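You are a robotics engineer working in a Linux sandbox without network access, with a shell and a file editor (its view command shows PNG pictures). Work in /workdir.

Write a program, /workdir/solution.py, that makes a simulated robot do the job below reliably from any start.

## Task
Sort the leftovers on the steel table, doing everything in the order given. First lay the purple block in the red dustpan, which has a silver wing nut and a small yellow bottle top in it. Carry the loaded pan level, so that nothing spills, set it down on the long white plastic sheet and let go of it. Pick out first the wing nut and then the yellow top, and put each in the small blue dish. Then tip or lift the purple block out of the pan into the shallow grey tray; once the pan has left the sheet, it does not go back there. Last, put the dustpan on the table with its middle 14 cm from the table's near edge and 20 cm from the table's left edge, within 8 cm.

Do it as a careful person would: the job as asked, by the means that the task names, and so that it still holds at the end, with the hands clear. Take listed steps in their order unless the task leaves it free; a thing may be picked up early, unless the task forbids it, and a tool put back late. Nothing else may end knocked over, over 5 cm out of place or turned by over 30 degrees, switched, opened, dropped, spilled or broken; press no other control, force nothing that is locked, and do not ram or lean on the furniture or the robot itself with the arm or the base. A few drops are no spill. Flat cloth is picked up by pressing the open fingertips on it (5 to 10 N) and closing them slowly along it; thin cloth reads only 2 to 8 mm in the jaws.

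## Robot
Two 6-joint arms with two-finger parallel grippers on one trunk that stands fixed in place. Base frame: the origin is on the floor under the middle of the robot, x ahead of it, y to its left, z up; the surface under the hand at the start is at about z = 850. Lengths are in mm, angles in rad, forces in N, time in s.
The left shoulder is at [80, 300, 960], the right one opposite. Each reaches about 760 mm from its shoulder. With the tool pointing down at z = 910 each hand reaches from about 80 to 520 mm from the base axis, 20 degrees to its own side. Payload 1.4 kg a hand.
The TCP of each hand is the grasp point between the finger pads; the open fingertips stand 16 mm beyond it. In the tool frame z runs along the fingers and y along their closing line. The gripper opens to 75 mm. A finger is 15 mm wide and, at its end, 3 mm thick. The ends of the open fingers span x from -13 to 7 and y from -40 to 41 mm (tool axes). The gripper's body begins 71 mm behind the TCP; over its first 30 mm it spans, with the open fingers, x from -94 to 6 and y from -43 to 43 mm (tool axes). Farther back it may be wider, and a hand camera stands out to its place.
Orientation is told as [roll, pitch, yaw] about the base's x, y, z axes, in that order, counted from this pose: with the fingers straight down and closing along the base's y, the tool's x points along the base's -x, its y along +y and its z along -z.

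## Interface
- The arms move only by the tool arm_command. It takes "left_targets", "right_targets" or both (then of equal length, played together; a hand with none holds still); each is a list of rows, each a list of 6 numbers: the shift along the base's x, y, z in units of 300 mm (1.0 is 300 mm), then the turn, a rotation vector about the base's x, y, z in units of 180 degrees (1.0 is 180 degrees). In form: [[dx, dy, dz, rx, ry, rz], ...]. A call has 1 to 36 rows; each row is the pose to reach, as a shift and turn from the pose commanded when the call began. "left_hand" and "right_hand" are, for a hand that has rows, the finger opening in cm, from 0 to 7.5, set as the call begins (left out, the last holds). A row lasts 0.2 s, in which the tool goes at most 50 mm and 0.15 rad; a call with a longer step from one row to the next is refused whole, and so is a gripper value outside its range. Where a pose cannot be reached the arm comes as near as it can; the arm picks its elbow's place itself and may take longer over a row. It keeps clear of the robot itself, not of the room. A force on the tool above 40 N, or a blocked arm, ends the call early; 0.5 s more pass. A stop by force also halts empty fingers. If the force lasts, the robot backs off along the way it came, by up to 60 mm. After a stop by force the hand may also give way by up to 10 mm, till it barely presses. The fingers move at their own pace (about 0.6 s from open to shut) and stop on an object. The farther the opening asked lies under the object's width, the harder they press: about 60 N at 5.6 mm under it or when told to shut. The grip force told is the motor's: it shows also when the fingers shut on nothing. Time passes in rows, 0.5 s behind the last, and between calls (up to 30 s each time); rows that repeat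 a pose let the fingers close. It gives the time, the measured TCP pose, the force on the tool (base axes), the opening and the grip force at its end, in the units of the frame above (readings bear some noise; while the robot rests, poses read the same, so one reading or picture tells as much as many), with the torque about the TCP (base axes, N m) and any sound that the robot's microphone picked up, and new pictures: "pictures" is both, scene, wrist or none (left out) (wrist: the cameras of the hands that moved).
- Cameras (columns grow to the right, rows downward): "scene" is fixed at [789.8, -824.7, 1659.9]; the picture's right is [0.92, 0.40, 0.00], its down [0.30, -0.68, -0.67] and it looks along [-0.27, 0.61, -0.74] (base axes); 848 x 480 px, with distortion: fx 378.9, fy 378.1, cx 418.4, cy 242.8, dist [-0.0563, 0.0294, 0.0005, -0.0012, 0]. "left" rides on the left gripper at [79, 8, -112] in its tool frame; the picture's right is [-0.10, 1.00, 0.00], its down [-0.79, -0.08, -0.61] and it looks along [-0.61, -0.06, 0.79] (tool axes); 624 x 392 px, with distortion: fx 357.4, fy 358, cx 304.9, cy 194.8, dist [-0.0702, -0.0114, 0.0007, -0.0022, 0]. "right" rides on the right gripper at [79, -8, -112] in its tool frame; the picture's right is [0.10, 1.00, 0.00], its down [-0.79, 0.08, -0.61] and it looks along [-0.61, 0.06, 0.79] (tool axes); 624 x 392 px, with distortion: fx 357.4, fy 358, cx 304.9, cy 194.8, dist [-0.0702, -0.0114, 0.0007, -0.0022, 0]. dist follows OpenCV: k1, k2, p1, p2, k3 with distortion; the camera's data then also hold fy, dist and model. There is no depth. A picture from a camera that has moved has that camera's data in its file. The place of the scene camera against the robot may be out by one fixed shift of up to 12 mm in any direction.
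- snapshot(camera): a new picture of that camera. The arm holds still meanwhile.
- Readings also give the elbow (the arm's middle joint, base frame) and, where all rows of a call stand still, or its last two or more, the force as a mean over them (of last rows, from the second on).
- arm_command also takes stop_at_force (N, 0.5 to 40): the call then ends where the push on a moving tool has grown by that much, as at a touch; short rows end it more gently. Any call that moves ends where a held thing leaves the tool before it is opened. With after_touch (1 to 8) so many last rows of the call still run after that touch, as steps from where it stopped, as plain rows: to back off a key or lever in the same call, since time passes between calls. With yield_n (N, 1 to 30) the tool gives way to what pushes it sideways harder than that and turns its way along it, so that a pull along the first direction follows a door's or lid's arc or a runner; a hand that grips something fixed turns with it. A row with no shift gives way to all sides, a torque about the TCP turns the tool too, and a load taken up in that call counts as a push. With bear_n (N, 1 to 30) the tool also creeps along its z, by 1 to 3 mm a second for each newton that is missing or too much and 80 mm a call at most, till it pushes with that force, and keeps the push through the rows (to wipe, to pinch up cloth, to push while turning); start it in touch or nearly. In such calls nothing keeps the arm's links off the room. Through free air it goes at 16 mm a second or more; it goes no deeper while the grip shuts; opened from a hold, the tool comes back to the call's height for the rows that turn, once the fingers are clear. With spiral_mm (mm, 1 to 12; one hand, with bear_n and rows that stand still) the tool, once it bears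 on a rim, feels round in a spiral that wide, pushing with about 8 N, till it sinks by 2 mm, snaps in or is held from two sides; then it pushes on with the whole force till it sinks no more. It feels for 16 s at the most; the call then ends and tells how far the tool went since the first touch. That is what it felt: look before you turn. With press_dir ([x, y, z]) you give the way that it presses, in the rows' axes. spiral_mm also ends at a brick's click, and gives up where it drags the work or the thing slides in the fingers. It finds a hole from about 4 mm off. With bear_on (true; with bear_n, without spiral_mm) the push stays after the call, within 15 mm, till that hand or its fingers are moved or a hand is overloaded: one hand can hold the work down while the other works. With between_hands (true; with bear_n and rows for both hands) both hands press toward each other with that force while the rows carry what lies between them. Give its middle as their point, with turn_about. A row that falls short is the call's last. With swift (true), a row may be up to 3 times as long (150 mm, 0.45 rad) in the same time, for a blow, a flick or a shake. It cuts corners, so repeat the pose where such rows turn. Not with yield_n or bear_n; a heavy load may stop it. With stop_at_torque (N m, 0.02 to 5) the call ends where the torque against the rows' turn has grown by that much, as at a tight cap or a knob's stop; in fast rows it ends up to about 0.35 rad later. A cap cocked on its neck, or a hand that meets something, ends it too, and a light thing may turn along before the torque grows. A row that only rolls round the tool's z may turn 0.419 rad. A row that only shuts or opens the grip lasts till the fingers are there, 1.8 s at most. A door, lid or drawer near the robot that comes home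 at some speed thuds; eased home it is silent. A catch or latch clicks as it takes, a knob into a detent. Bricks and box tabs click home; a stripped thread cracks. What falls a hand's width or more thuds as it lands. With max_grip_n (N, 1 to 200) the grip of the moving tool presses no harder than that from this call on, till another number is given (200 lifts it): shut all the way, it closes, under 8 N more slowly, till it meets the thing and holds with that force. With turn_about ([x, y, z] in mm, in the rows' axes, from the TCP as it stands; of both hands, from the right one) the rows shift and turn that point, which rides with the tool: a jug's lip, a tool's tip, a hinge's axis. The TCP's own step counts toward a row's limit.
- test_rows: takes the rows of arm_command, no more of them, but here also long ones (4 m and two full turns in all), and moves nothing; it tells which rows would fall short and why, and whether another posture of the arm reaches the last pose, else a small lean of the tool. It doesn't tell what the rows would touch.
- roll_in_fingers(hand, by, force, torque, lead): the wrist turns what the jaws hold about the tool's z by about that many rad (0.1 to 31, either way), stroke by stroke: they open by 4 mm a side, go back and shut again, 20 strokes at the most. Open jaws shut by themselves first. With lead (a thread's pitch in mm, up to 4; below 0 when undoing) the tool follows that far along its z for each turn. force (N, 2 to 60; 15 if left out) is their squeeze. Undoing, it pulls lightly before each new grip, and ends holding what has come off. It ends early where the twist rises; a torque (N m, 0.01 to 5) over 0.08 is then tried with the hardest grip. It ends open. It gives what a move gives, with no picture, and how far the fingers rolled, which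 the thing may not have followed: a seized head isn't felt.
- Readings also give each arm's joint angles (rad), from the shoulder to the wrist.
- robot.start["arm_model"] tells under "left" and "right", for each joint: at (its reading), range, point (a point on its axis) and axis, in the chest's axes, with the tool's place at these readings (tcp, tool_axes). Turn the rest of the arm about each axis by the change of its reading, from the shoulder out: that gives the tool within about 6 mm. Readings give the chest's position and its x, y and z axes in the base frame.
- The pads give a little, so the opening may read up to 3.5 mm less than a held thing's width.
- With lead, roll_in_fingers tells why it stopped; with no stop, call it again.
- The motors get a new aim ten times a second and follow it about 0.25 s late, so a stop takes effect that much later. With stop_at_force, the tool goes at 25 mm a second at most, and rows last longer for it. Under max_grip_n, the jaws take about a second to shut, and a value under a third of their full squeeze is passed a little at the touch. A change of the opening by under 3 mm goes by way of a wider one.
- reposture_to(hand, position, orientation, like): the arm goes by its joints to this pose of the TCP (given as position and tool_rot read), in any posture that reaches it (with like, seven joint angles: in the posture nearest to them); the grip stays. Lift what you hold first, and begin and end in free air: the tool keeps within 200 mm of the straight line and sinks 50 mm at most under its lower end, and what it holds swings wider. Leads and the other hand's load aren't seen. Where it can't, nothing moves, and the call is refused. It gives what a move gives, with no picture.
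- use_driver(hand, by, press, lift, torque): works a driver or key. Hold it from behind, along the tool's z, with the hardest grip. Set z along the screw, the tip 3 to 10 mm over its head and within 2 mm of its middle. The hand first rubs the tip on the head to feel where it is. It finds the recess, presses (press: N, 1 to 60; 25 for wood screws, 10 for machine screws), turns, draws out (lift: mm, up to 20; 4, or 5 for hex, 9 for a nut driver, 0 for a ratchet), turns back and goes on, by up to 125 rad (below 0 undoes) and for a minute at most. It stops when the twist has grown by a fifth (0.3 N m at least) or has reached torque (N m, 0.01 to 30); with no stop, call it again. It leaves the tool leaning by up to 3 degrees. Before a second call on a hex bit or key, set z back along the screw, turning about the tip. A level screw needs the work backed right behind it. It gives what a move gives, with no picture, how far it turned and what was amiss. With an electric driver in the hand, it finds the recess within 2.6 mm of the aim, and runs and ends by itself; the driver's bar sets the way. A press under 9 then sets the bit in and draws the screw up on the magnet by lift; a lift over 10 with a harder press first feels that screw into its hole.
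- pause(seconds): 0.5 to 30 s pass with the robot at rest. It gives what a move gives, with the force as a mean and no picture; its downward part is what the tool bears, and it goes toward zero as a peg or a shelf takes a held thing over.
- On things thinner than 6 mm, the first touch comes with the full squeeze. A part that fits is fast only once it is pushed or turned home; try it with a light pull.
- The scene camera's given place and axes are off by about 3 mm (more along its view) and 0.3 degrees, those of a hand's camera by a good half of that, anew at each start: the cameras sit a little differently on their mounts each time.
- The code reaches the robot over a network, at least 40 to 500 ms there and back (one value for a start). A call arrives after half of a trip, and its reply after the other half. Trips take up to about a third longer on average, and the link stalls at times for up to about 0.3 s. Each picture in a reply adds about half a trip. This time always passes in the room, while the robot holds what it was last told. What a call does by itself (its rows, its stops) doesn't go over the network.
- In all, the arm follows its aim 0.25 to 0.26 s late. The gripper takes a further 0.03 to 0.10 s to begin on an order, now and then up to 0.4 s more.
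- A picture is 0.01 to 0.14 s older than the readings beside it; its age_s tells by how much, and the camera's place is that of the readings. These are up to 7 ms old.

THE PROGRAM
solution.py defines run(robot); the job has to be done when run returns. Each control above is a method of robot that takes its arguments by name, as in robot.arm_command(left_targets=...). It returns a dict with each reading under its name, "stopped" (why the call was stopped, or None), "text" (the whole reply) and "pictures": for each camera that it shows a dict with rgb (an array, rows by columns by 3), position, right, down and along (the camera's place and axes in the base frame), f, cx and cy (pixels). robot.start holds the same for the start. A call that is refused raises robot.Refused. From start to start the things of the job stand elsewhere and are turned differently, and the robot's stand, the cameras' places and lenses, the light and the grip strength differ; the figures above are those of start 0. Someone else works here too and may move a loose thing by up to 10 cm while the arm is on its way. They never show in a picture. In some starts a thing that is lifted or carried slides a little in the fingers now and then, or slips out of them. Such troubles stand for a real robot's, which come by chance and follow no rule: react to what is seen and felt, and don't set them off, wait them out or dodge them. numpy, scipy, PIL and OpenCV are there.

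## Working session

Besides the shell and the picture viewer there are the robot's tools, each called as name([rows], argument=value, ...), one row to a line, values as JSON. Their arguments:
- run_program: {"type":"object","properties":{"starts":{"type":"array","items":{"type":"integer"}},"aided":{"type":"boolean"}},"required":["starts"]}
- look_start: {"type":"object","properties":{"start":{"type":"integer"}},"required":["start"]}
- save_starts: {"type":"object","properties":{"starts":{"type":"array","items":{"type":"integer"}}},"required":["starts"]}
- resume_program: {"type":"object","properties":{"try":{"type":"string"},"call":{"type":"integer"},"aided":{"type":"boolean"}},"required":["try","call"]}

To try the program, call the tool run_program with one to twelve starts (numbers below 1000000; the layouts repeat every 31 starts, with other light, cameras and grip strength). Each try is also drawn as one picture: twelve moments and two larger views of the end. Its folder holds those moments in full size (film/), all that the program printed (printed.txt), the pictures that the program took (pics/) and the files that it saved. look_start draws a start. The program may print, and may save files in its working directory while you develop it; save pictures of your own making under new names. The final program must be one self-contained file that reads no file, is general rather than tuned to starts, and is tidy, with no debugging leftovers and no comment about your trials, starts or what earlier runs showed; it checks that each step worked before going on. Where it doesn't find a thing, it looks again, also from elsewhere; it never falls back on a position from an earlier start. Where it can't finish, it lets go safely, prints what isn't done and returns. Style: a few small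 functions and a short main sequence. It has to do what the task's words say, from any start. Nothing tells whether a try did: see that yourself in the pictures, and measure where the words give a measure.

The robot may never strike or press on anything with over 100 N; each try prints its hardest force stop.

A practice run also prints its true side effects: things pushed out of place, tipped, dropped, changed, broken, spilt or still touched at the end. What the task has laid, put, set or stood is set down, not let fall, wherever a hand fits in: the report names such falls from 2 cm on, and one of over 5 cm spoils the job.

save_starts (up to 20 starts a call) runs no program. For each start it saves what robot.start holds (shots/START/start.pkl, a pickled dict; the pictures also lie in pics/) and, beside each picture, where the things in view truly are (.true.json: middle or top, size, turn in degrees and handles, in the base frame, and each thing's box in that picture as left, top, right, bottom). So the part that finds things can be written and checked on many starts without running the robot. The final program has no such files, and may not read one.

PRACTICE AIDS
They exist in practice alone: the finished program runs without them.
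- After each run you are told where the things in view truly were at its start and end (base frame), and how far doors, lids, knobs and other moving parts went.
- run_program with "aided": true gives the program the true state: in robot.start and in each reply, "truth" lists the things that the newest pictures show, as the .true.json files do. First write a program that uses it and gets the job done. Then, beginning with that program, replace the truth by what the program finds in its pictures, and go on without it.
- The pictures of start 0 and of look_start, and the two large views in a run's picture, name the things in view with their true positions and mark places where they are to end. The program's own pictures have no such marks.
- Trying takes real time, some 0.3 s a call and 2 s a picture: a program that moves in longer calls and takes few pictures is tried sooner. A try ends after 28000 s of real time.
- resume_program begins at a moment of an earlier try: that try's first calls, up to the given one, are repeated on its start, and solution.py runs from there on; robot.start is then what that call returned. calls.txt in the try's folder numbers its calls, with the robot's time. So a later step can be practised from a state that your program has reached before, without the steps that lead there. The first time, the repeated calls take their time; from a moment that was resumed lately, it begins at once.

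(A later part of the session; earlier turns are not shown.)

```bash
cd /workdir && cat part1_see.py
```

```text
"""Sorts the leftovers on the steel table: block, wing nut and bottle top, by way of the dustpan.

Lengths are in mm and poses are 4 x 4 matrices in the base frame. A hand's pose has its origin
at the TCP, and its axes are the base's when the fingers point down and close along y.
A thing's pose has its origin on its underside.
"""
from contextlib import suppress
from dataclasses import dataclass
from functools import cache
from itertools import accumulate, product

import cv2
import numpy as np
from numpy.linalg import inv, norm
from scipy.optimize import brentq, least_squares
from scipy.spatial import ConvexHull, cKDTree
from scipy.spatial.transform import Rotation

TABLE_Z = 850.0
FINGER = np.array([(-7, 0, -16), (-7, 3, -16), (8, 0, -11), (8, 3, -11), (62, 0, 60),
                   (62, 24, 66), (-8, 24, 52), (-9, 24, 70), (-8, 0, 70)], float)
PALM = np.array(list(product((-8, 60), (-50, 0, 50), (66, 90))), float)


# ---------------------------------------------------------------- geometry

def frame(position=(0, 0, 0), yaw=0.0, lean=0.0, roll=0.0):
    """A pose from angles in degrees; a positive lean points the fingers forward."""
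    pose = np.eye(4)
    pose[:3, :3] = Rotation.from_euler("ZYX", [yaw, -lean, roll], degrees=True).as_matrix()
    pose[:3, 3] = position
    return pose


def angles(pose):
    """Yaw, lean and roll of a pose, in degrees."""
    return Rotation.from_matrix(pose[:3, :3]).as_euler("ZYX", degrees=True) * (1, -1, 1)


def apply(pose, points):
    return np.asarray(points, float) @ pose[:3, :3].T + pose[:3, 3]


def shifted(pose, x=0.0, y=0.0, z=0.0):
    return frame((x, y, z)) @ pose


def level(pose):
    return frame(pose[:3, 3], angles(pose)[0])


def distance(a, b):
    """How far apart two poses are as seen from above."""
    return norm((a - b)[:2, 3])


def rotation_vector(a, b):
    """The turn from one pose to another, in degrees."""
    return Rotation.from_matrix((b @ inv(a))[:3, :3]).as_rotvec(degrees=True)


def alike(a, b, limit):
    """Whether two poses differ by less than about so many millimetres and degrees."""
    return np.allclose(a, b, atol=[*np.radians([limit] * 3), limit])


def nudged(pose, change):
    """The pose shifted by change[:3] and turned about its origin by change[3:] (degrees)."""
    out = shifted(pose, *change[:3])
    out[:3, :3] = Rotation.from_rotvec(change[3:], degrees=True).as_matrix() @ pose[:3, :3]
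    return out


def rectangle(x0, x1, half_width, z):
    return np.array([(x0, -half_width, z), (x1, -half_width, z),
                     (x1, half_width, z), (x0, half_width, z)], float)


def octagon(half_length, half_width, z, bevel=5):
    """A rectangle with its corners cut off."""
    quarter = np.array([(half_length, half_width - bevel, z), (half_length - bevel, half_width, z)])
    half = np.vstack([quarter, quarter[::-1] * (-1, 1, 1)])
    return np.vstack([half, half * (-1, -1, 1)]).astype(float)


def ring(corners):
    """The edges of a closed polygon."""
    return np.stack([corners, np.roll(corners, -1, axis=0)], axis=1).astype(float)


def along(edges, spacing):
    """Points spread evenly over edges, and the index of the edge that each lies on."""
    counts = np.ceil(norm(edges[:, 1] - edges[:, 0], axis=1) / spacing).astype(int)
    index = np.repeat(np.arange(len(edges)), counts)
    share = np.concatenate([(np.arange(n) + 0.5) / n for n in counts])[:, None]
    return edges[index, 0] * (1 - share) + edges[index, 1] * share, index


def fingers(gap):
    return [(FINGER + (0, gap / 2, 0)) * (1, side, 1) for side in (1, -1)]


# ---------------------------------------------------------------- the things

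@dataclass(eq=False)
class Thing:
    name: str
    hue: tuple | None                 # from, to (degrees); None for a grey or white thing
    face: np.ndarray                  # the level polygon that shows this colour
    outline: np.ndarray = None        # level edges by which it is recognised
    edges: np.ndarray = None          # edges of the coloured body, for an exact fit
    turns: tuple = (-90, 90)          # the yaws that differ in looks
    widths: tuple = None              # the least and the most that the jaws read on it
    opening: float = 40               # of the jaws when they reach for it
    squeeze: float = 200


PAN_SIDE = np.array([(-124, 122.5, 2), (33, 122.5, 48), (82.5, 122.5, 48), (82.5, 122.5, 1)])
PAN_WALLS = np.concatenate([ring(PAN_SIDE), ring(PAN_SIDE * (1, -1, 1)),
                            np.stack([PAN_SIDE[2:], PAN_SIDE[2:] * (1, -1, 1)], axis=1)])
PAN_LIP, PAN_FOOT = rectangle(-133.5, -88, 121, 4), rectangle(-133.5, 82.5, 122.5, 0)
BLOCK_TOP, DISH_RIM = rectangle(-45, 45, 25, 12), octagon(45, 35, 17)
TRAY_RIM, TABLE_CORNER = rectangle(-100, 100, 130, 22), rectangle(0, 200, 100, 0) - (0, 100, 0)
SHEET_TOP = np.array([(187, 126, 3), (-165, 14, 3), (-188, -97, 3), (164, -44, 3)], float)
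NUT_HUB, WING_TOP = 9, np.linspace((11, 0, 14), (16.5, 0, 18.3), 6)
FLOOR = 4                                              # of the pan, the dish and the tray

PAN = Thing("dustpan", (-8, 10), rectangle(-88, 80, 120, FLOOR), ring(PAN_LIP),
            np.concatenate([ring(PAN_LIP)[1:2], PAN_WALLS]), (-180, 180), widths=(1, 6))
BLOCK = Thing("purple block", (238, 302), BLOCK_TOP, ring(BLOCK_TOP),
              np.concatenate([ring(BLOCK_TOP), ring(BLOCK_TOP * (1, 1, 0))]),
              widths=(46, 53), opening=68)
DISH = Thing("blue dish", (197, 233), DISH_RIM, ring(DISH_RIM),
             np.concatenate([ring(DISH_RIM), ring(octagon(42, 32, 1))]))
TRAY = Thing("grey tray", None, TRAY_RIM, ring(TRAY_RIM))
SHEET = Thing("white sheet", None, SHEET_TOP, ring(SHEET_TOP), turns=(-180, 180))
CORNER = Thing("table's near left corner", None, TABLE_CORNER, ring(TABLE_CORNER)[2:],
               turns=(-20, 20))
NUT = Thing("wing nut", None, rectangle(-19, 19, 6, 17), widths=(5, 41), opening=44, squeeze=35)
TOP = Thing("yellow top", (32, 68), rectangle(-9, 9, 9, 11), widths=(8, 20), squeeze=20)


# ---------------------------------------------------------------- seeing

class View:
    """A picture with its camera's pose, and a mask of what the robot does not hide in it."""

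    def __init__(self, picture, correction, play, arm=None):
        self.lens, self.play, self.arm = picture, np.array(play, float), arm
        self.pivot = arm.pose if arm else frame()
        self.pose = frame(picture["position"])
        self.pose[:3, :3] = np.transpose([picture[axis] for axis in ("right", "down", "along")])
        self.pose = correction @ self.pose
        rgb = cv2.GaussianBlur(np.asarray(picture["rgb"], np.float32) + 1, (0, 0), 0.7) / 256
        greys = rgb[rgb.min(axis=2) > 0.7 * rgb.max(axis=2)]
        rgb /= np.median(greys / greys.min(axis=1, keepdims=True), axis=0)
        self.hsv = cv2.cvtColor(rgb, cv2.COLOR_RGB2HSV)
        self.lab = cv2.cvtColor(rgb, cv2.COLOR_RGB2Lab)
        self.white = np.log(rgb.min(axis=2) + 0.05)
        self.free = np.ones(rgb.shape[:2], np.float32)

    def project(self, points):
        local = apply(inv(self.pose), points)
        x, y = np.moveaxis(local[..., :2] / np.maximum(local[..., 2:], 5), -1, 0)
        k1, k2, p1, p2, k3 = self.lens["dist"]
        r = np.minimum(x * x + y * y, 2)
        scale = 1 + r * (k1 + r * (k2 + r * k3)) + 2 * np.clip(p1 * y + p2 * x, -0.1, 0.1)
        return np.stack([self.lens["f"] * (x * scale + p2 * r) + self.lens["cx"],
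                         self.lens["fy"] * (y * scale + p1 * r) + self.lens["cy"]], axis=-1)

    def hide(self, bodies, margin):
        """Masks out convex bodies, and so many pixels round them."""
        for corners in bodies:
            hull = cv2.convexHull(self.project(corners).astype(np.int32))
            cv2.fillConvexPoly(self.free, hull, 0)
            cv2.polylines(self.free, [hull], True, 0, 2 * margin)

    def colour(self, hue):
        """1 where the picture has this hue (None: no hue at all), else 0."""
        if hue is None:
            return np.float32(self.hsv[..., 1] < 0.2)
        within = (self.hsv[..., 0] - hue[0]) % 360 < hue[1] - hue[0]
        return np.float32(within & (self.hsv[..., 1] > 0.22))

    def plane(self, low, high, z, step):
        """The pixel of each point of a level grid; sampling there gives a view from above."""
        x, y = np.mgrid[low[0]:high[0]:step, low[1]:high[1]:step]
        return self.project(np.dstack([x, y, np.full_like(x, z)]))


def sample(image, pixels):
    return cv2.remap(image, pixels.astype(np.float32), None, cv2.INTER_LINEAR)


def shrunk(mask, margin):
    return cv2.erode(np.floor(mask), None, iterations=margin, borderValue=0)


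def evidence(view, thing, pixels):
    """Edge direction (as a doubled angle) and agreement in colour, seen from above."""
    lab = cv2.GaussianBlur(sample(view.lab, pixels), (0, 0), 0.6)
    gx, gy = (cv2.Sobel(lab, -1, *order, scale=1 / 8) for order in ((0, 1), (1, 0)))
    xx, yy, xy = (gx * gx).sum(axis=2), (gy * gy).sum(axis=2), (gx * gy).sum(axis=2)
    strength = xx + yy + (0.3 if thing.hue is None else 3.0)
    colour = sample(view.colour(thing.hue), pixels) - (1.0 if thing.hue is None else 0.7)
    free = shrunk(sample(view.free, pixels), 2)
    return np.dstack([(xx - yy) / strength, 2 * xy / strength, colour]) * free[..., None]


def template(thing, yaw, step, half):
    """The evidence that a thing with this yaw would give."""
    turn = frame(yaw=yaw)
    out = np.zeros((2 * half + 1, 2 * half + 1, 3), np.float32)
    face = np.round(apply(turn, thing.face)[:, 1::-1] / step).astype(np.int32) + half
    cv2.fillConvexPoly(out, face, (0, 0, 1))
    out /= out.sum()
    edges = apply(turn, thing.outline) / step
    points, index = along(edges, 0.5)
    dx, dy, _ = (edges[:, 1] - edges[:, 0]).T
    doubled = 2 * np.arctan2(dx, -dy)[index]
    cells = np.round(points[:, :2]).astype(int) + half
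    np.add.at(out[..., :2], tuple(cells.T), np.c_[np.cos(doubled), np.sin(doubled)] / len(points))
    return out


def match_outline(view, thing, area, z):
    """The pose within the area that suits a thing's outline best, and a score up to about 1."""
    radius = norm(np.vstack([thing.face, *thing.outline])[:, :2], axis=1).max()
    step = 3.0 if radius > 100 else 2.0
    half = int(radius / step) + 2
    pixels = view.plane(area[0] - half * step, area[1] + half * step, z + thing.face[0, 2], step)
    seen = evidence(view, thing, pixels)
    best = None, -np.inf
    for yaw in np.arange(*thing.turns, np.degrees(2 * step / radius)):
        scores = cv2.matchTemplate(seen, template(thing, yaw, step, half), cv2.TM_CCORR)
        _, score, _, (col, row) = cv2.minMaxLoc(scores)
        if score > best[1]:
            best = frame((*(area[0] + (row * step, col * step)), z), yaw), score
    return best


def silhouette(thing, eye):
    """The edges that bound a thing's colour as seen from the eye (in the thing's frame)."""
    rays = thing.edges - eye
    normals = np.cross(rays[:, 0], rays[:, 1])
    sides = rays.reshape(-1, 3) @ (normals / norm(normals, axis=1)[:, None]).T
    bounding = (sides.min(axis=0) > -1) | (sides.max(axis=0) < 1)
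    bounding[0] |= thing is PAN                       # the border between lip and floor
    return thing.edges[bounding]


def trace_edges(view, thing, pose, reach):
    """Points of a thing's silhouette, each with its normal and the edge pixel found along it."""
    edges = silhouette(thing, apply(inv(pose), view.pose[:3, 3]))
    points, index = along(edges, 4)
    pixels = view.project(apply(pose, points))
    ahead = view.project(apply(pose, points + 0.01 * (edges[index, 1] - edges[index, 0])))
    normals = (ahead - pixels)[:, ::-1] * (1, -1)
    inward = view.project(apply(pose, thing.face.mean(axis=0))) - pixels
    normals *= np.sign((normals * inward).sum(axis=1, keepdims=True))
    normals /= norm(normals, axis=1, keepdims=True) + 1e-9
    lines = pixels[:, None] + np.arange(-reach - 3, reach + 3.1, 0.5)[:, None] * normals[:, None]
    colour = sample(view.colour(thing.hue) * view.hsv[..., 1] / 0.3, lines)
    lab, free = sample(view.lab, lines), sample(view.free, lines)
    rise = np.minimum(colour[:, 12:] - colour[:, :-12], np.floor(free[:, 12:] * free[:, :-12]))
    quality = rise * norm(lab[:, 7:-5] - lab[:, 5:-7], axis=2)
    visible = free[:, 2 * reach:2 * reach + 13].min(axis=1) > 0.99
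    found = visible & (quality.max(axis=1) > 1)
    targets = lines[np.arange(len(lines)), quality.argmax(axis=1) + 6]
    return points[found], normals[found], targets[found], visible.sum()


def fit_edges(view, thing, guess):
    """Fits a pose to a thing's edges; returns it with the share of the visible edges that agree.

    The view's play tells how far the guess may be shifted, tilted about the pivot and turned.
    """
    def changed(change):
        *offsets, turn = change * view.play
        return nudged(view.pivot, (*offsets, 0)) @ inv(view.pivot) @ guess @ frame(yaw=turn)

    def misfit(change):
        return ((view.project(apply(changed(change), points)) - targets) * normals).sum(axis=1)

    change = np.zeros(6)
    scale = view.lens["f"] / norm(guess[:3, 3] - view.pose[:3, 3])
    for tolerance in (20, 12, 6, 3, 2):
        reach = int(min(tolerance * scale, 2 * tolerance)) + 2
        points, normals, targets, visible = trace_edges(view, thing, changed(change), reach)
        if len(points) < 20:
            return guess, 0.0
        change = least_squares(lambda c: np.r_[np.arctan(3 * misfit(c) / reach), c], change,
                               ftol=1e-3).x
    return changed(change), (np.abs(misfit(change)) < 1.5 + scale).sum() / visible


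def around(image, radius):
    """For each pixel, twelve values on a circle round it, from the lowest to the highest."""
    offsets = np.round(radius * np.exp(2j * np.pi * np.arange(12) / 12))
    return np.sort([np.roll(image, (int(o.real), int(o.imag)), (0, 1)) for o in offsets], axis=0)


def match_nut(view, area, z):
    """The upright wing nut's pose and score: a dark bore in a bright ring, between bright wings."""
    pixels = view.plane(*area, z + NUT_HUB, 0.5)
    white = sample(view.white, pixels)
    hub, ground = around(white, 9), around(white, 28)
    scores = cv2.GaussianBlur(hub[1] - white, (0, 0), 1.5)
    scores *= np.clip(1 + 2 * (hub[6] - ground[7]), 0.7, 2)
    usable = sample(view.free * (1 - view.colour(TOP.hue)), pixels)
    _, score, _, (col, row) = cv2.minMaxLoc(scores * shrunk(usable, 7))
    poses = [frame((*(area[0] + (row / 2, col / 2)), z), yaw) for yaw in range(0, 360, 3)]
    shine = view.white / 5 - view.hsv[..., 1]
    wings = sample(shine, view.project([apply(pose, WING_TOP) for pose in poses])).mean(axis=1)
    return poses[wings.reshape(2, -1).min(axis=0).argmax()], score


def match_tipped_nut(view, area, z):
    """The pose and score of a wing nut on its side: fine grey highlights that run several ways."""
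    pixels = view.plane(*area, z + 6, 1.0)
    white = np.uint8(200 * sample(np.exp(view.white), pixels))
    usable = sample(view.free * (1 - view.colour(DISH.hue)), pixels)
    gleam = np.clip(np.float32(white) - cv2.medianBlur(white, 7) - 2, 0, 10)
    gleam *= shrunk(usable, 5) * np.clip(2 - 5 * sample(view.hsv[..., 1], pixels), 0, 1)
    _, score, _, (col, row) = cv2.minMaxLoc(cv2.blur(cv2.cornerMinEigenVal(gleam, 17), (21, 21)))
    points = np.vstack([np.argwhere(cv2.dilate(gleam, None) > 1), (row, col)])
    points = points[norm(points - (row, col), axis=1) < 24]
    dx, dy, *middle = cv2.fitLine(points, cv2.DIST_L2, 0, 0.01, 0.01).ravel()
    return frame((*(area[0] + middle), z), np.degrees(np.arctan2(dy, dx))), score


def detect_nut(view, area, expected):
    """The wing nut's pose or None; far from where it is expected, one cue alone must be strong."""
    upright, tipped = (match(view, area, expected[2, 3]) for match in (match_nut, match_tipped_nut))
    farthest = 25 if distance(upright[0], tipped[0]) < 20 else np.inf
    for (pose, score), least in ((upright, (0.25, 0.5, 0.5, 0.7)), (tipped, (2.2, 2.2, 2.2, 4.5)),
                                 (upright, (0.25, 0.25, 0.3, 0.7))):
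        if score > np.interp(min(distance(pose, expected), farthest), (7, 14, 25, 60), least):
            return pose
    return None


def match_top(view, area, z):
    """The poses of the patches that have the bottle top's size and colour."""
    pixels = view.plane(*area, z + TOP.face[0, 2] / 2, 1.0)
    mask = np.uint8(sample(view.colour(TOP.hue) * view.free, pixels) > 0.5)
    count, labels = cv2.connectedComponents(cv2.morphologyEx(mask, cv2.MORPH_CLOSE, None))
    cut_off = labels[shrunk(sample(view.free, pixels), 1) < 1]
    for label in range(1, count):
        points = np.argwhere(labels == label)
        width, length = sorted(cv2.minAreaRect(points)[1])
        if 90 < len(points) < 800 and width > (14 if label in cut_off else 8) and length < 38:
            yield frame((*(points.mean(axis=0) + area[0]), z))


def detect(view, thing, area, expected=None):
    """A thing's pose as this picture shows it, or None."""
    z = TABLE_Z if expected is None else expected[2, 3]
    if thing is NUT:
        return detect_nut(view, area, expected)
    if thing is TOP:
        return min(match_top(view, area, z), key=lambda top: distance(top, expected), default=None)
    fits = [(None, 0.0)]
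    if thing.edges is not None and expected is not None:
        fits.append(fit_edges(view, thing, expected))
    if fits[-1][1] < 0.9:
        pose, score = match_outline(view, thing, area, z)
        if thing.edges is None:
            moved = np.inf if expected is None else distance(pose, expected)
            return pose if score > np.interp(moved, (15, 30, 130), (0.33, 0.52, 0.62)) else None
        fits += [fit_edges(view, thing, pose @ frame(yaw=turn)) for turn in (0, 90) if score > 0.4]
    pose, share = max(fits, key=lambda fit: fit[1])
    return pose if share > 0.6 else None
```

```bash
cd /workdir && cat part2_arm.py
```

```text
# ---------------------------------------------------------------- the arms

SHOULDERS = {"left": np.array([60, 300, 960]), "right": np.array([60, -300, 960])}
SHOULDER_OFFSET, UPPER_ARM, FOREARM, WRIST_LINK, FOREARM_CRANK = 20, 264, 252.2, 74, 0.2402
WRIST, CAMERA = np.array([44, 0, 166.4]), np.array([-79, 0, 112])      # in the hand's frame
JOINT_LIMITS = np.array([(-1.6, -1.0, 0.4, -1.4, -1.45, -2.0), (1.6, 1.9, 2.6, 1.48, 1.45, 2.0)])
HOVER = 70                                             # clears all that lies on the table
FRICTION_PLAY = np.array([2.8, 9.0, 6.5, 4.5, 5.3, 4.5]) / 1000


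def joints_for(side, pose):
    """The six joint angles that put a hand in a pose."""
    x, y, z = apply(pose, WRIST) - SHOULDERS[side]
    swing = np.arctan2(y, x)
    pitch, tilt, spin = (Rotation.from_euler("z", -swing)
                         * Rotation.from_matrix(pose[:3, :3])).as_euler("YXZ")
    out = np.hypot(x, y) - SHOULDER_OFFSET + WRIST_LINK * np.sin(pitch)
    up = z + WRIST_LINK * np.cos(pitch)
    bend = np.arccos(np.clip((out ** 2 + up ** 2 - UPPER_ARM ** 2 - FOREARM ** 2)
                             / (2 * UPPER_ARM * FOREARM), -1, 1))
    lift = np.arctan2(out, up) - np.angle(UPPER_ARM + FOREARM * np.exp(1j * bend))
    return np.array([swing, lift, bend, np.pi + pitch - lift - bend - FOREARM_CRANK, tilt, spin])


def chain(side, joints):
    """The places of an arm's joints from the shoulder to the wrist, and the hand's pose."""
    swing, lift, bend, flex, tilt, spin = joints
    slopes = np.array([np.pi / 2, lift, lift + bend, lift + bend + flex + FOREARM_CRANK])
    links = np.c_[np.sin(slopes) * np.cos(swing), np.sin(slopes) * np.sin(swing), np.cos(slopes)]
    lengths = np.array([SHOULDER_OFFSET, UPPER_ARM, FOREARM, WRIST_LINK])
    places = SHOULDERS[side] + np.cumsum(links * lengths[:, None], axis=0)
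    pose = frame(places[-1], yaw=np.degrees(swing))
    pose[:3, :3] @= Rotation.from_euler("YXZ", [slopes[-1] - np.pi, tilt, spin]).as_matrix()
    return places, pose @ frame(-WRIST)


def skewed(side, pose, offsets):
    """A hand's pose, turned about its TCP as these offsets of the joints would turn it."""
    turned = chain(side, joints_for(side, pose) + offsets)[1]
    return shifted(turned, *(pose - turned)[:3, 3])


def joint_margin(side, pose):
    joints = joints_for(side, pose)
    return np.min([joints - JOINT_LIMITS[0], JOINT_LIMITS[1] - joints])


def nearest_joints(side, pose):
    """The joint angles for a pose, leaning the hand outward if only that brings it into reach."""
    x, y, _ = pose[:3, 3] - SHOULDERS[side]
    outward = np.array([0, 0, 0, y, -x, 0]) / np.hypot(x, y)

    def margin(angle):
        return joint_margin(side, nudged(pose, outward * angle))

    angle = brentq(margin, 0, 35) if margin(0) < 0 < margin(35) else 0
    return np.clip(joints_for(side, nudged(pose, outward * angle)), *JOINT_LIMITS)


def within_a_row(start, end):
    """As much of the way from one pose to another as one row of a command may go."""
    shift, turn = (end - start)[:3, 3], rotation_vector(start, end)
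    return nudged(start, np.r_[shift, turn] / max(1, norm(shift) / 49, norm(turn) / 8.5))


def tip_level(pose):
    return apply(pose, FINGER[[0, 2]])[:, 2].min()


def at_height(pose, height):
    """A hand's pose, raised or lowered till the fingertips are so far over the table."""
    return shifted(pose, z=TABLE_Z + height - tip_level(pose))


class Arm:
    """Moves one hand, whose true pose differs from the one read by a measured turn and height."""

    def __init__(self, robot, side):
        self.robot, self.side, self.reply = robot, side, robot.start
        self.joint_error, self.height_error = np.zeros(6), 0.0
        self.holding, self.held = None, None           # the thing in the hand, and its pose there
        self.commanded = self.read_pose
        self.sag = np.zeros(6)                         # how far a load holds the joints back
        self.lookout = frame((300, SHOULDERS[side][1], TABLE_Z + 200), lean=10)

    def read(self, name):
        return self.reply[f"{self.side}_{name}"]

    @property
    def read_pose(self):
        roll, pitch, yaw = np.degrees(self.read("tool_rot"))
        return frame(self.read("position"), yaw, -pitch, roll)

    @property
    def pose(self):
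        return shifted(skewed(self.side, self.read_pose, self.joint_error), z=self.height_error)

    @property
    def gap(self):
        return self.read("finger_gap")

    def as_read(self, pose):
        return skewed(self.side, shifted(pose, z=-self.height_error), -self.joint_error)

    def reaches(self, pose):
        return joint_margin(self.side, self.as_read(pose)) > 0.03

    def path(self, target, speed):
        """The poses to command for a smooth move: they lead the joints by friction and sag."""
        ends = self.read_pose, self.as_read(target)
        start, end = (np.r_[pose[:3, 3], angles(pose)] for pose in ends)
        steps = max(norm((end - start)[:3]) / speed, np.abs(end - start)[3:].sum() / 6)
        joints = joints_for(self.side, self.read_pose)
        lead = joints_for(self.side, self.commanded) - joints - self.sag
        play = np.clip(lead, -FRICTION_PLAY, FRICTION_PLAY)
        strain = lead - play
        for share in np.sin(np.linspace(0, np.pi / 2, int(1.6 * steps) + 4)[1:]) ** 2:
            step = start + (end - start) * share
            previous, joints = joints, nearest_joints(self.side, frame(step[:3], *step[3:]))
            play = np.clip(play + 4 * (joints - previous), -FRICTION_PLAY, FRICTION_PLAY)
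            yield chain(self.side, joints + play + self.sag + strain * (1 - share))[1]

    def command(self, poses, **options):
        """Plays poses; tells whether nothing stopped the arm."""
        start, *poses = accumulate(poses, within_a_row, initial=self.commanded)
        rows = [[*(pose - start)[:3, 3] / 300, *rotation_vector(start, pose) / 180]
                for pose in poses]
        self.reply = self.robot.arm_command(**{f"{self.side}_targets": rows}, **options)
        self.commanded = self.read_pose if self.reply["stopped"] else poses[-1]
        return not self.reply["stopped"]

    def move(self, target, speed=35):
        """Goes to a pose at up to so many mm a row."""
        poses = list(self.path(target, speed))
        return self.command(poses[:36]) and (len(poses) <= 36 or self.move(target, speed))

    def settle(self, target, speed=20, tolerance=3):
        """Goes to a pose in free air and makes up for what the soft joints leave of the way."""
        wanted = nearest_joints(self.side, self.as_read(target))
        for _ in range(4):
            stopped = not self.move(target, speed)
            if stopped or norm((self.pose - target)[:3, 3] * (1, 1, 0.7)) < tolerance:
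                return
            missing = wanted - joints_for(self.side, self.read_pose)
            self.sag = np.clip(self.sag + 0.7 * missing, -0.1, 0.1)

    def rise(self):
        if tip_level(self.pose) < TABLE_Z + HOVER - 8:
            self.move(at_height(self.pose, HOVER), speed=20)

    def travel(self, target):
        """Takes the empty hand to a pose above the things on the table."""
        self.rise()
        if not alike(self.pose, target, 3):
            self.move(target)

    def touch_down(self, target):
        """Sinks to a pose on a surface, and on until the surface holds the hand back."""
        for depth in (7, 12, 17):
            aim = shifted(target, z=-depth)
            if not self.move(aim, speed=10) or self.pose[2, 3] > aim[2, 3] + 3:
                break
        self.correct_height(tip_level(target) - tip_level(self.pose))

    def correct_height(self, rise):
        """Takes the hand to be higher than was thought, as far as is plausible; tells how far."""
        rise = np.clip(self.height_error + rise, -13, 13) - self.height_error
        self.height_error += rise
        return rise

    def grip(self, gap, force=200):
        """Sets the fingers' opening; when they shut, gives them time to build up their force."""
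        self.sag = np.zeros(6)
        self.command([self.commanded] * (1 if gap else 5), max_grip_n=force,
                     **{f"{self.side}_hand": min(gap, 75) / 10})

    def hulls(self):
        """Convex bodies round the fingers, the palm and the links."""
        places, pose = chain(self.side, joints_for(self.side, self.pose))
        joints = [SHOULDERS[self.side] - (0, 0, 90), *places,
                  *apply(pose, [WRIST - (0, 0, 66), CAMERA])]
        cube = np.array(list(product((-34, 34), repeat=3)))
        return ([apply(pose, part) for part in (*fingers(self.gap), PALM)]
                + [np.vstack([a + cube, b + cube]) for a, b in zip(joints, joints[1:])])

    def overlook(self, place):
        """Takes the hand to where its camera sees a place and all round it past the fingers."""
        x, y, _ = place[:3, 3] - SHOULDERS[self.side]
        out = np.clip(np.hypot(x, y) - 180, 220, 460)
        lean = np.degrees(np.arctan2(np.hypot(x, y) - out + 115, 245)) - 20
        heading = frame(SHOULDERS[self.side] * (1, 1, 0), np.degrees(np.arctan2(y, x)))
        self.travel(heading @ frame((out, 0, TABLE_Z + 180), lean=lean))
```

```bash
cd /workdir && cat part3_job.py
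```

```text
# ---------------------------------------------------------------- finding things

LOOSE, SUPPORTS = (BLOCK, NUT, TOP), (PAN, DISH, TRAY, SHEET)
WORK_AREA = np.array([(260, -720), (800, 600)])        # areas to search, from corner to corner
NEARER_AND_LEFT = np.array([(-350, 150), (-130, 550)])


class Unfinished(Exception):
    """The job cannot go on, for the reason given."""


class Slipped(Exception):
    """The held thing has left the fingers."""


class Cell:
    """The robot at its table, and the latest known pose of each thing."""

    def __init__(self, robot):
        self.robot = robot
        self.left, self.right = self.arms = Arm(robot, "left"), Arm(robot, "right")
        self.scene_shift, self.places = np.zeros(3), {}

    def support(self, thing):
        """What a thing lies in or on; None is the table."""
        first = SUPPORTS.index(thing) + 1 if thing in SUPPORTS else 0
        for below in SUPPORTS[first:]:
            if thing in self.places and below in self.places:
                x, y, _ = apply(inv(self.places[below]), self.places[thing][:3, 3])
                if cv2.pointPolygonTest(np.float32(below.face[:, :2]), (x, y), True) > 5:
                    return below
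        return None

    def note(self, thing, pose):
        """Records that a thing lies level at or under this pose, along with what it contains."""
        contents = {other: inv(self.places[thing]) @ self.places[other]
                    for other in LOOSE if self.support(other) is thing}
        place = level(pose)
        if thing.turns[1] == 90 and place[:2, 0] @ self.places.get(thing, place)[:2, 0] < 0:
            place = place @ frame(yaw=180)
        self.places[thing] = place
        below = self.support(thing)
        place[2, 3] = self.places[below][2, 3] + FLOOR if below else TABLE_Z
        self.places.update({other: place @ inside for other, inside in contents.items()})

    def obstacles(self, *spared):
        """Points along the upper edges of the known things."""
        return np.vstack([apply(pose, along(PAN_WALLS if thing is PAN else ring(thing.face), 5)[0])
                          for thing, pose in self.places.items()
                          if thing not in (SHEET, CORNER, *spared)])

    def view(self, arm=None, play=(20, 20, 4, 1.5, 1.5, 10)):
        """A new picture from a hand's camera, or without a hand from the scene camera."""
        camera = arm.side if arm else "scene"
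        picture = self.robot.snapshot(camera=camera)["pictures"][camera]
        if arm:
            view = View(picture, arm.pose @ inv(arm.read_pose), play, arm)
            view.hide(arm.hulls()[:3], 9)
            if arm.holding is BLOCK:
                view.hide([apply(arm.pose @ arm.held, BLOCK.edges[:, 0])], 9)
        else:
            view = View(picture, frame(self.scene_shift), (20, 20, 0, 0, 0, 10))
            view.hide(self.left.hulls() + self.right.hulls(), 2)
        return view

    def views(self, arm):
        """Pictures from more and more places; a hand with a load only draws back, and stays low."""
        yield self.view()
        if arm and arm.holding:
            arm.move(shifted(arm.pose, x=(self.places[CORNER] - arm.pose)[0, 3] + 70), speed=25)
            yield self.view(arm)
            yield self.view()
        for x, y in ((0, 0), (-60, -130), (-60, 130), (150, -130), (150, 130)):
            for other in self.arms:
                if not other.holding:
                    other.travel(shifted(other.lookout, x, y, -abs(x) / 3))
                    yield self.view(other)
            yield self.view()

    def sight(self, view, thing, reach=130):
        """Notes a thing if this picture shows it; its size tells how high the hand truly is."""
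        expected = self.places.get(thing)
        area = WORK_AREA if expected is None else expected[:2, 3] + [[-reach], [reach]]
        if thing is CORNER:
            area = self.places[PAN][:2, 3] + NEARER_AND_LEFT
        elif CORNER in self.places:
            area = np.maximum(area, (self.places[CORNER][0, 3] + 5, -np.inf))
        pose = detect(view, thing, area, expected) if view.arm or thing is not CORNER else None
        if pose is None:
            return False
        self.note(thing, pose)
        if view.arm and thing.edges is not None:
            view.pose[2, 3] += view.arm.correct_height((self.places[thing] - pose)[2, 3])
            view.play[2] = 0.2
        return True

    def locate(self, arm, *things, also=()):
        """Finds things anew; tells whether the hand saw them all from where it was."""
        if arm:
            view = self.view(arm)
            wanted = [thing for thing in (*SUPPORTS, *LOOSE, CORNER) if thing in (*things, *also)]
            things = [thing for thing in wanted if not self.sight(view, thing) and thing in things]
            if not things:
                return True
        for count, view in enumerate(self.views(arm)):
            things = [thing for thing in things if not self.sight(view, thing, 130 + 15 * count)]
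            if not things:
                return False
        raise Unfinished(f"the {things[0].name} can't be found")

    def calibrate(self, arm, pan):
        """Measures how a hand is turned against its readings, by the level pan's known heading."""
        arm.overlook(pan)
        view = self.view(arm, play=(30, 30, 5, 4, 4, 10))
        seen = detect(view, PAN, pan[:2, 3] + [[-130], [130]], pan)
        if seen is not None and norm(rotation_vector(seen, pan)) < 12:
            read, true = arm.read_pose, pan @ inv(seen) @ arm.read_pose
            true = shifted(true, *(apply(read, WRIST) - apply(true, WRIST)))
            arm.joint_error = joints_for(arm.side, true) - joints_for(arm.side, read)


# ---------------------------------------------------------------- planning

FINGER_SIDES = ConvexHull(FINGER).equations
PINCH = np.array([2, 0, -8])                           # where the fingertips hold a low thing
PAN_GRIP = np.array([-27, 121, 9])                     # on the left wall, abreast of the weight
CARRY_HEIGHT, PAN_HEIGHT = 41, 32


def clearance(hand, gap, obstacles):
    """How far the fingers and the hand's camera keep from some points."""
    points = apply(inv(hand), obstacles)
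    camera = norm(points - CAMERA, axis=1).min() - 42
    points[:, 1] = np.abs(points[:, 1]) - gap / 2
    return min(camera, (points @ FINGER_SIDES[:, :3].T + FINGER_SIDES[:, 3]).max(axis=1).min())


def cheapest(arm, options, gap, obstacles, name):
    """Of (cost, hand pose) pairs, the reachable pose that is best once crowding is counted."""
    best, least = None, np.inf
    for cost, hand in sorted(options, key=lambda option: option[0]):
        if cost < least and arm.reaches(hand):
            cost += np.interp(clearance(hand, gap, obstacles), (-30, 0, 4, 12), (30, 3, 0.8, 0))
            cost += sum(not arm.reaches(shifted(hand, z=z)) for z in (15, 30, 45)) / 2
            if cost < least:
                best, least = hand, cost
    if best is None:
        raise Unfinished(f"the {name} is out of the {arm.side} arm's reach")
    return best


def pinching(point, yaw, lean, roll):
    """The hand's pose with its fingertips on a point."""
    return at_height(frame(point, yaw, lean, roll) @ frame(-PINCH), point[2] - TABLE_Z)


def plan_grasp(cell, arm, thing, container):
    """The hand's pose for gripping a thing, leaning enough to reach the container with it."""
    place, beyond = cell.places[thing], cell.places[container][:3, 3] + (0, 0, CARRY_HEIGHT)
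    points = {PAN: [PAN_GRIP], BLOCK: np.outer((0, -12, 12, -24, 24), (1, 0, 0))}
    skews = {PAN: [0], BLOCK: range(-21, 22, 7), NUT: range(-40, 41, 10), TOP: range(0, 180, 10)}
    slants = product(range(30, 46, 5), [0]) if thing is PAN else product(range(10, 51, 5), (0, -7, 7))
    heading, present = angles(place)[0], angles(arm.pose)[0]
    options = []
    for lean, roll in slants:
        base = abs(lean - 20) / 15 + abs(roll) / 4
        base += 2 * (not arm.reaches(pinching(beyond, 0, lean, roll)))
        for point, flip, skew in product(points.get(thing, [(0, 0, 0)]), (0, 180), skews[thing]):
            yaw = (heading + flip + skew + 180) % 360 - 180
            cost = (abs(yaw) / 200 + abs(yaw - present) / 100 + abs(point[0]) / 15
                    + abs(skew) / {BLOCK: 6, NUT: 20}.get(thing, np.inf))
            options.append((base + cost, pinching(apply(place, point), yaw, lean, roll)))
    return cheapest(arm, options, thing.opening, cell.obstacles(thing), thing.name)


def plan_release(cell, arm, container):
    """The hand's pose that lays the held thing on a free spot in a container."""
    thing = arm.holding
    spots = {PAN: product((-30, -40, 0, 20), (2, *range(-80, 81, 20))),
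             DISH: [(-12 if thing is NUT else 12, 0)],  # between the small parts that lie in it
             TRAY: product((0, -20, -40, 20, 40), (0, -30, -60, 30, 60))}[container]
    spots = np.array(list(spots))
    height = FLOOR + 10 * (container is DISH)
    obstacles, present = cell.obstacles(thing), angles(arm.pose)[0]
    options = []
    for spot, turn in product(spots, range(0, 360, 15)):
        goal = cell.places[container] @ frame((*spot, height), turn)
        hand = goal @ inv(arm.held)
        room = (np.abs(apply(inv(goal), obstacles)) - thing.face[2])[:, :2].max(axis=1).min()
        cost = (np.interp(room, (-25, 0, 5, 22), (40, 10, 4, 0))
                + norm(spot - spots[0]) / 50 + distance(hand, arm.pose) / 200
                + abs(angles(hand)[0]) / 90 + abs(angles(hand)[0] - present) / 120
                + 3 * (thing is NUT) * np.cos(np.radians(turn)) ** 2)   # leaves the other spot free
        options += [(cost + lean / 3, hand @ frame(lean=lean)) for lean in (0, 15)]
    return cheapest(arm, options, arm.gap + 10, obstacles, container.name)


def route(pan, start, goal):
    """Hand poses that carry a thing low, crossing the pan's walls where they are lowest."""
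    ends = apply(inv(pan), [start[:3, 3], goal[:3, 3]])[:, 1]
    way = np.sign(ends[1] - ends[0])
    poses = [start]
    for wall in (-122 * way, 122 * way):
        if min(ends) < wall < max(ends):
            for pose, y in ((start, wall - 68 * way), (goal, wall + 68 * way)):
                poses.append(frame(apply(pan, (-105, y, 0)), *angles(pose)))
    return [at_height(pose, CARRY_HEIGHT) for pose in (*poses, goal)]


def spot_on_sheet(cell):
    """The pan's pose near the sheet's middle, clear of other things and near the right arm."""
    cell.locate(cell.right, SHEET, TRAY, DISH)
    others = cKDTree(cell.obstacles(PAN, *LOOSE)[:, :2])
    foot = along(ring(PAN_FOOT), 5)[0]

    def cost(pose):
        room = others.query(apply(pose, foot)[:, :2])[0].min()
        stretch = distance(pose, frame(SHOULDERS["right"])) - 540
        return distance(pose, cell.places[SHEET]) + 4 * max(0, 25 - room) + 1.5 * max(0, stretch)

    middle = frame(cell.places[SHEET][:3, 3] + (0, 0, FLOOR))
    return min((shifted(middle, *way) for way in product(range(-40, 11, 5), range(-30, 41, 5))),
               key=cost)


# ---------------------------------------------------------------- handling

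ATTEMPTS = 10


def check_hold(cell, arm):
    """Notes where the held thing would land, and raises Slipped if it has."""
    cell.note(arm.holding, arm.pose @ arm.held)
    if arm.gap < arm.holding.widths[0]:
        raise Slipped


def go_above(cell, arm, target, slack=6):
    """Goes above a pose, and as far behind it as the hand's camera needs to see what is there."""
    back = angles(target)[1] + (0 if arm.holding else 15)
    above = shifted(target, *-back * level(target)[:2, 0])
    if arm.holding:
        above[0, 3] = max(above[0, 3], cell.places[CORNER][0, 3] + 40)    # stays over the table
    above = at_height(above, CARRY_HEIGHT if arm.holding else HOVER)
    if alike(arm.pose, above, slack):
        return
    if not arm.holding:
        arm.travel(above)
        return
    for pose in route(cell.places[PAN], arm.pose, above):
        if not alike(arm.pose, pose, 6):
            arm.settle(pose, speed=25, tolerance=5)
            check_hold(cell, arm)


def approach(cell, arm, thing, plan):
    """Goes above a planned pose, until a look at the thing from there leaves the plan as it is."""
    target = plan()
    for _ in range(4):
        go_above(cell, arm, target)
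        near = [other for other in LOOSE if distance(cell.places[other], target) < 130
                and other is not arm.holding and cell.support(other) is not DISH]
        seen = cell.locate(arm, thing, also=near + [PAN] * (cell.support(thing) is PAN))
        previous, target = target, plan()
        if (seen or thing is TRAY) and alike(previous, target, 16):
            break
    go_above(cell, arm, target, slack=25)
    return target


def straddle(cell, arm, thing, grasp):
    """Lowers the open fingers round a thing; tells whether it then lies between them."""
    for slack in (0, 1, 3):
        aimed_at = cell.places[thing]
        arm.settle(shifted(grasp, z=35 if thing is PAN else 24))
        if thing is PAN:
            arm.move(grasp, speed=10)
            cell.sight(cell.view(arm), thing)
        else:
            arm.touch_down(grasp)
            cell.sight(cell.view(arm, play=(20, 20, 0.5, 1.5, 1.5, 10)), thing)
        grasp = shifted(grasp, *(cell.places[thing] - aimed_at)[:2, 3])
        ahead, aside, _ = np.abs(apply(inv(level(arm.pose)), grasp[:3, 3]))
        if ahead < {BLOCK: 15, PAN: 7}.get(thing, 3) + slack and aside < 6 + slack:
            return True
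        if max(ahead, aside) > 22:
            break
        arm.move(shifted(arm.pose, z=20))
    return False


def pick(cell, arm, thing, container):
    """Grips a thing where it lies; tells whether the jaws then read its width."""
    arm.rise()
    arm.grip(thing.opening)
    grasp = approach(cell, arm, thing, lambda: plan_grasp(cell, arm, thing, container))
    if not straddle(cell, arm, thing, grasp):
        return False
    arm.grip(0, thing.squeeze)
    if not thing.widths[0] < arm.gap < thing.widths[1]:
        arm.grip(thing.opening)
        return False
    x, _, z = apply(inv(level(arm.pose)), cell.places[thing][:3, 3])
    arm.holding = thing
    arm.held = inv(arm.pose) @ level(arm.pose) @ frame((x, -PAN_GRIP[1] * (thing is PAN), z))
    return True


def release(arm):
    """Opens the fingers a little and draws them straight up."""
    arm.grip(arm.gap + (20 if arm.holding is PAN else 10))
    arm.holding = None
    arm.rise()


def deliver(cell, arm, container):
    """Carries the held thing to a container and lowers it in."""
    goal = approach(cell, arm, container, lambda: plan_release(cell, arm, container))
    if container is DISH:
        arm.settle(at_height(goal, 29), tolerance=2)
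        arm.move(goal, speed=8)
    else:
        arm.settle(at_height(goal, 32), tolerance=5)
        arm.touch_down(goal)
    check_hold(cell, arm)


def transfer(cell, arm, thing, container):
    """Puts a thing into a container, and begins again until it is seen to lie there."""
    for _ in range(ATTEMPTS):
        if not pick(cell, arm, thing, container):
            continue
        with suppress(Slipped):
            deliver(cell, arm, container)
        release(arm)
        go_above(cell, arm, arm.pose)
        left_at = cell.places.pop(thing)
        cell.locate(arm, container)
        cell.note(thing, left_at)
        if thing is NUT and cell.support(NUT) is DISH:  # it may be hidden among the small parts
            cell.sight(cell.view(arm), NUT)
        else:
            cell.locate(arm, thing)
        if cell.support(thing) is container:
            return
    raise Unfinished(f"the {thing.name} did not get into the {container.name}")


def carry_level(cell, arm, goal):
    """Carries the pan low in short steps, levelling it by sight after each, and lowers it."""
    here = level(arm.pose @ arm.held)
    here[2, 3] = TABLE_Z + PAN_HEIGHT
    for _ in range(12):
        arm.settle(here @ inv(arm.held), speed=15, tolerance=5)
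        check_hold(cell, arm)
        pose, share = fit_edges(cell.view(arm, play=(8, 3, 8, 3, 6, 2)), PAN, arm.pose @ arm.held)
        if share > 0.5:
            arm.held = inv(arm.pose) @ pose
        if distance(here, goal) < 1:
            break
        if apply(arm.pose @ arm.held, PAN_FOOT)[:, 2].min() > TABLE_Z + 10:
            share = 1 / np.ceil(distance(here, goal) / 100)
            here = nudged(here, (*share * (goal - here)[:2, 3], 0, 0, 0, -share * angles(here)[0]))
    here[2, 3] = goal[2, 3]
    arm.move(here @ inv(arm.held), speed=8)
    arm.sag = np.zeros(6)
    arm.move(shifted(here, z=-2) @ inv(arm.held), speed=8)
    check_hold(cell, arm)


def move_pan(cell, find_goal):
    """Stands the pan at its goal, and begins again until it is seen to be there."""
    arm = cell.left
    for _ in range(ATTEMPTS):
        if not pick(cell, arm, PAN, PAN):
            continue
        goal = find_goal()
        with suppress(Slipped):
            carry_level(cell, arm, goal)
        release(arm)
        arm.overlook(cell.places[PAN])
        cell.locate(arm, PAN)
        on_sheet = goal[2, 3] > TABLE_Z and cell.support(PAN) is SHEET
        if on_sheet or distance(cell.places[PAN], goal) < 30:
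            arm.travel(arm.lookout)
            return
    raise Unfinished("the dustpan did not get to its place")


# ---------------------------------------------------------------- the job

def survey(cell):
    for arm in cell.arms:
        arm.travel(arm.lookout)
        arm.grip(2)
    cell.locate(None, PAN)
    pan = cell.places[PAN]
    for arm in cell.arms:
        arm.lookout[0, 3] = pan[0, 3] - 220
    cell.calibrate(cell.right, pan)
    cell.right.travel(cell.right.lookout)
    cell.calibrate(cell.left, pan)
    cell.locate(cell.left, PAN)
    cell.scene_shift[:2] = np.clip((cell.places[PAN] - pan)[:2, 3], -20, 20)
    for thing in (NUT, TOP):
        cell.note(thing, pan)
    cell.locate(cell.left, NUT, TOP)
    cell.left.travel(frame(cell.places[PAN][:3, 3] + (-290, 160, 185), lean=10))
    cell.locate(cell.left, CORNER, BLOCK)
    cell.locate(cell.right, SHEET, TRAY, DISH)


def pan_to_sheet(cell):
    move_pan(cell, cache(lambda: spot_on_sheet(cell)))    # once the pan is near, it hides the sheet
    cell.right.overlook(cell.places[PAN])
    cell.locate(cell.right, PAN, also=LOOSE)


def pan_to_corner(cell):
    cell.right.travel(cell.right.lookout)
    move_pan(cell, lambda: frame(apply(cell.places[CORNER], (140, -200, 0))))


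def withdraw(cell):
    """Sets down whatever is still held, and takes both hands clear."""
    for arm in cell.arms:
        with suppress(cell.robot.Refused):
            if arm.holding:
                arm.touch_down(shifted(arm.pose, z=TABLE_Z + 10 - (arm.pose @ arm.held)[2, 3]))
                release(arm)
            arm.travel(arm.lookout)


def run(robot):
    cell = Cell(robot)
    steps = [("find the things", lambda: survey(cell)),
             ("lay the block in the pan", lambda: transfer(cell, cell.left, BLOCK, PAN)),
             ("set the pan on the sheet", lambda: pan_to_sheet(cell)),
             ("put the wing nut in the dish", lambda: transfer(cell, cell.right, NUT, DISH)),
             ("put the yellow top in the dish", lambda: transfer(cell, cell.right, TOP, DISH)),
             ("lift the block into the tray", lambda: transfer(cell, cell.right, BLOCK, TRAY)),
             ("put the pan in its place", lambda: pan_to_corner(cell))]
    try:
        while steps:
            steps[0][1]()
            steps.pop(0)
    except (Unfinished, robot.Refused) as reason:
        print(f"Stopped: {reason}. Not done: {'; '.join(name for name, _ in steps)}.")
        withdraw(cell)
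```

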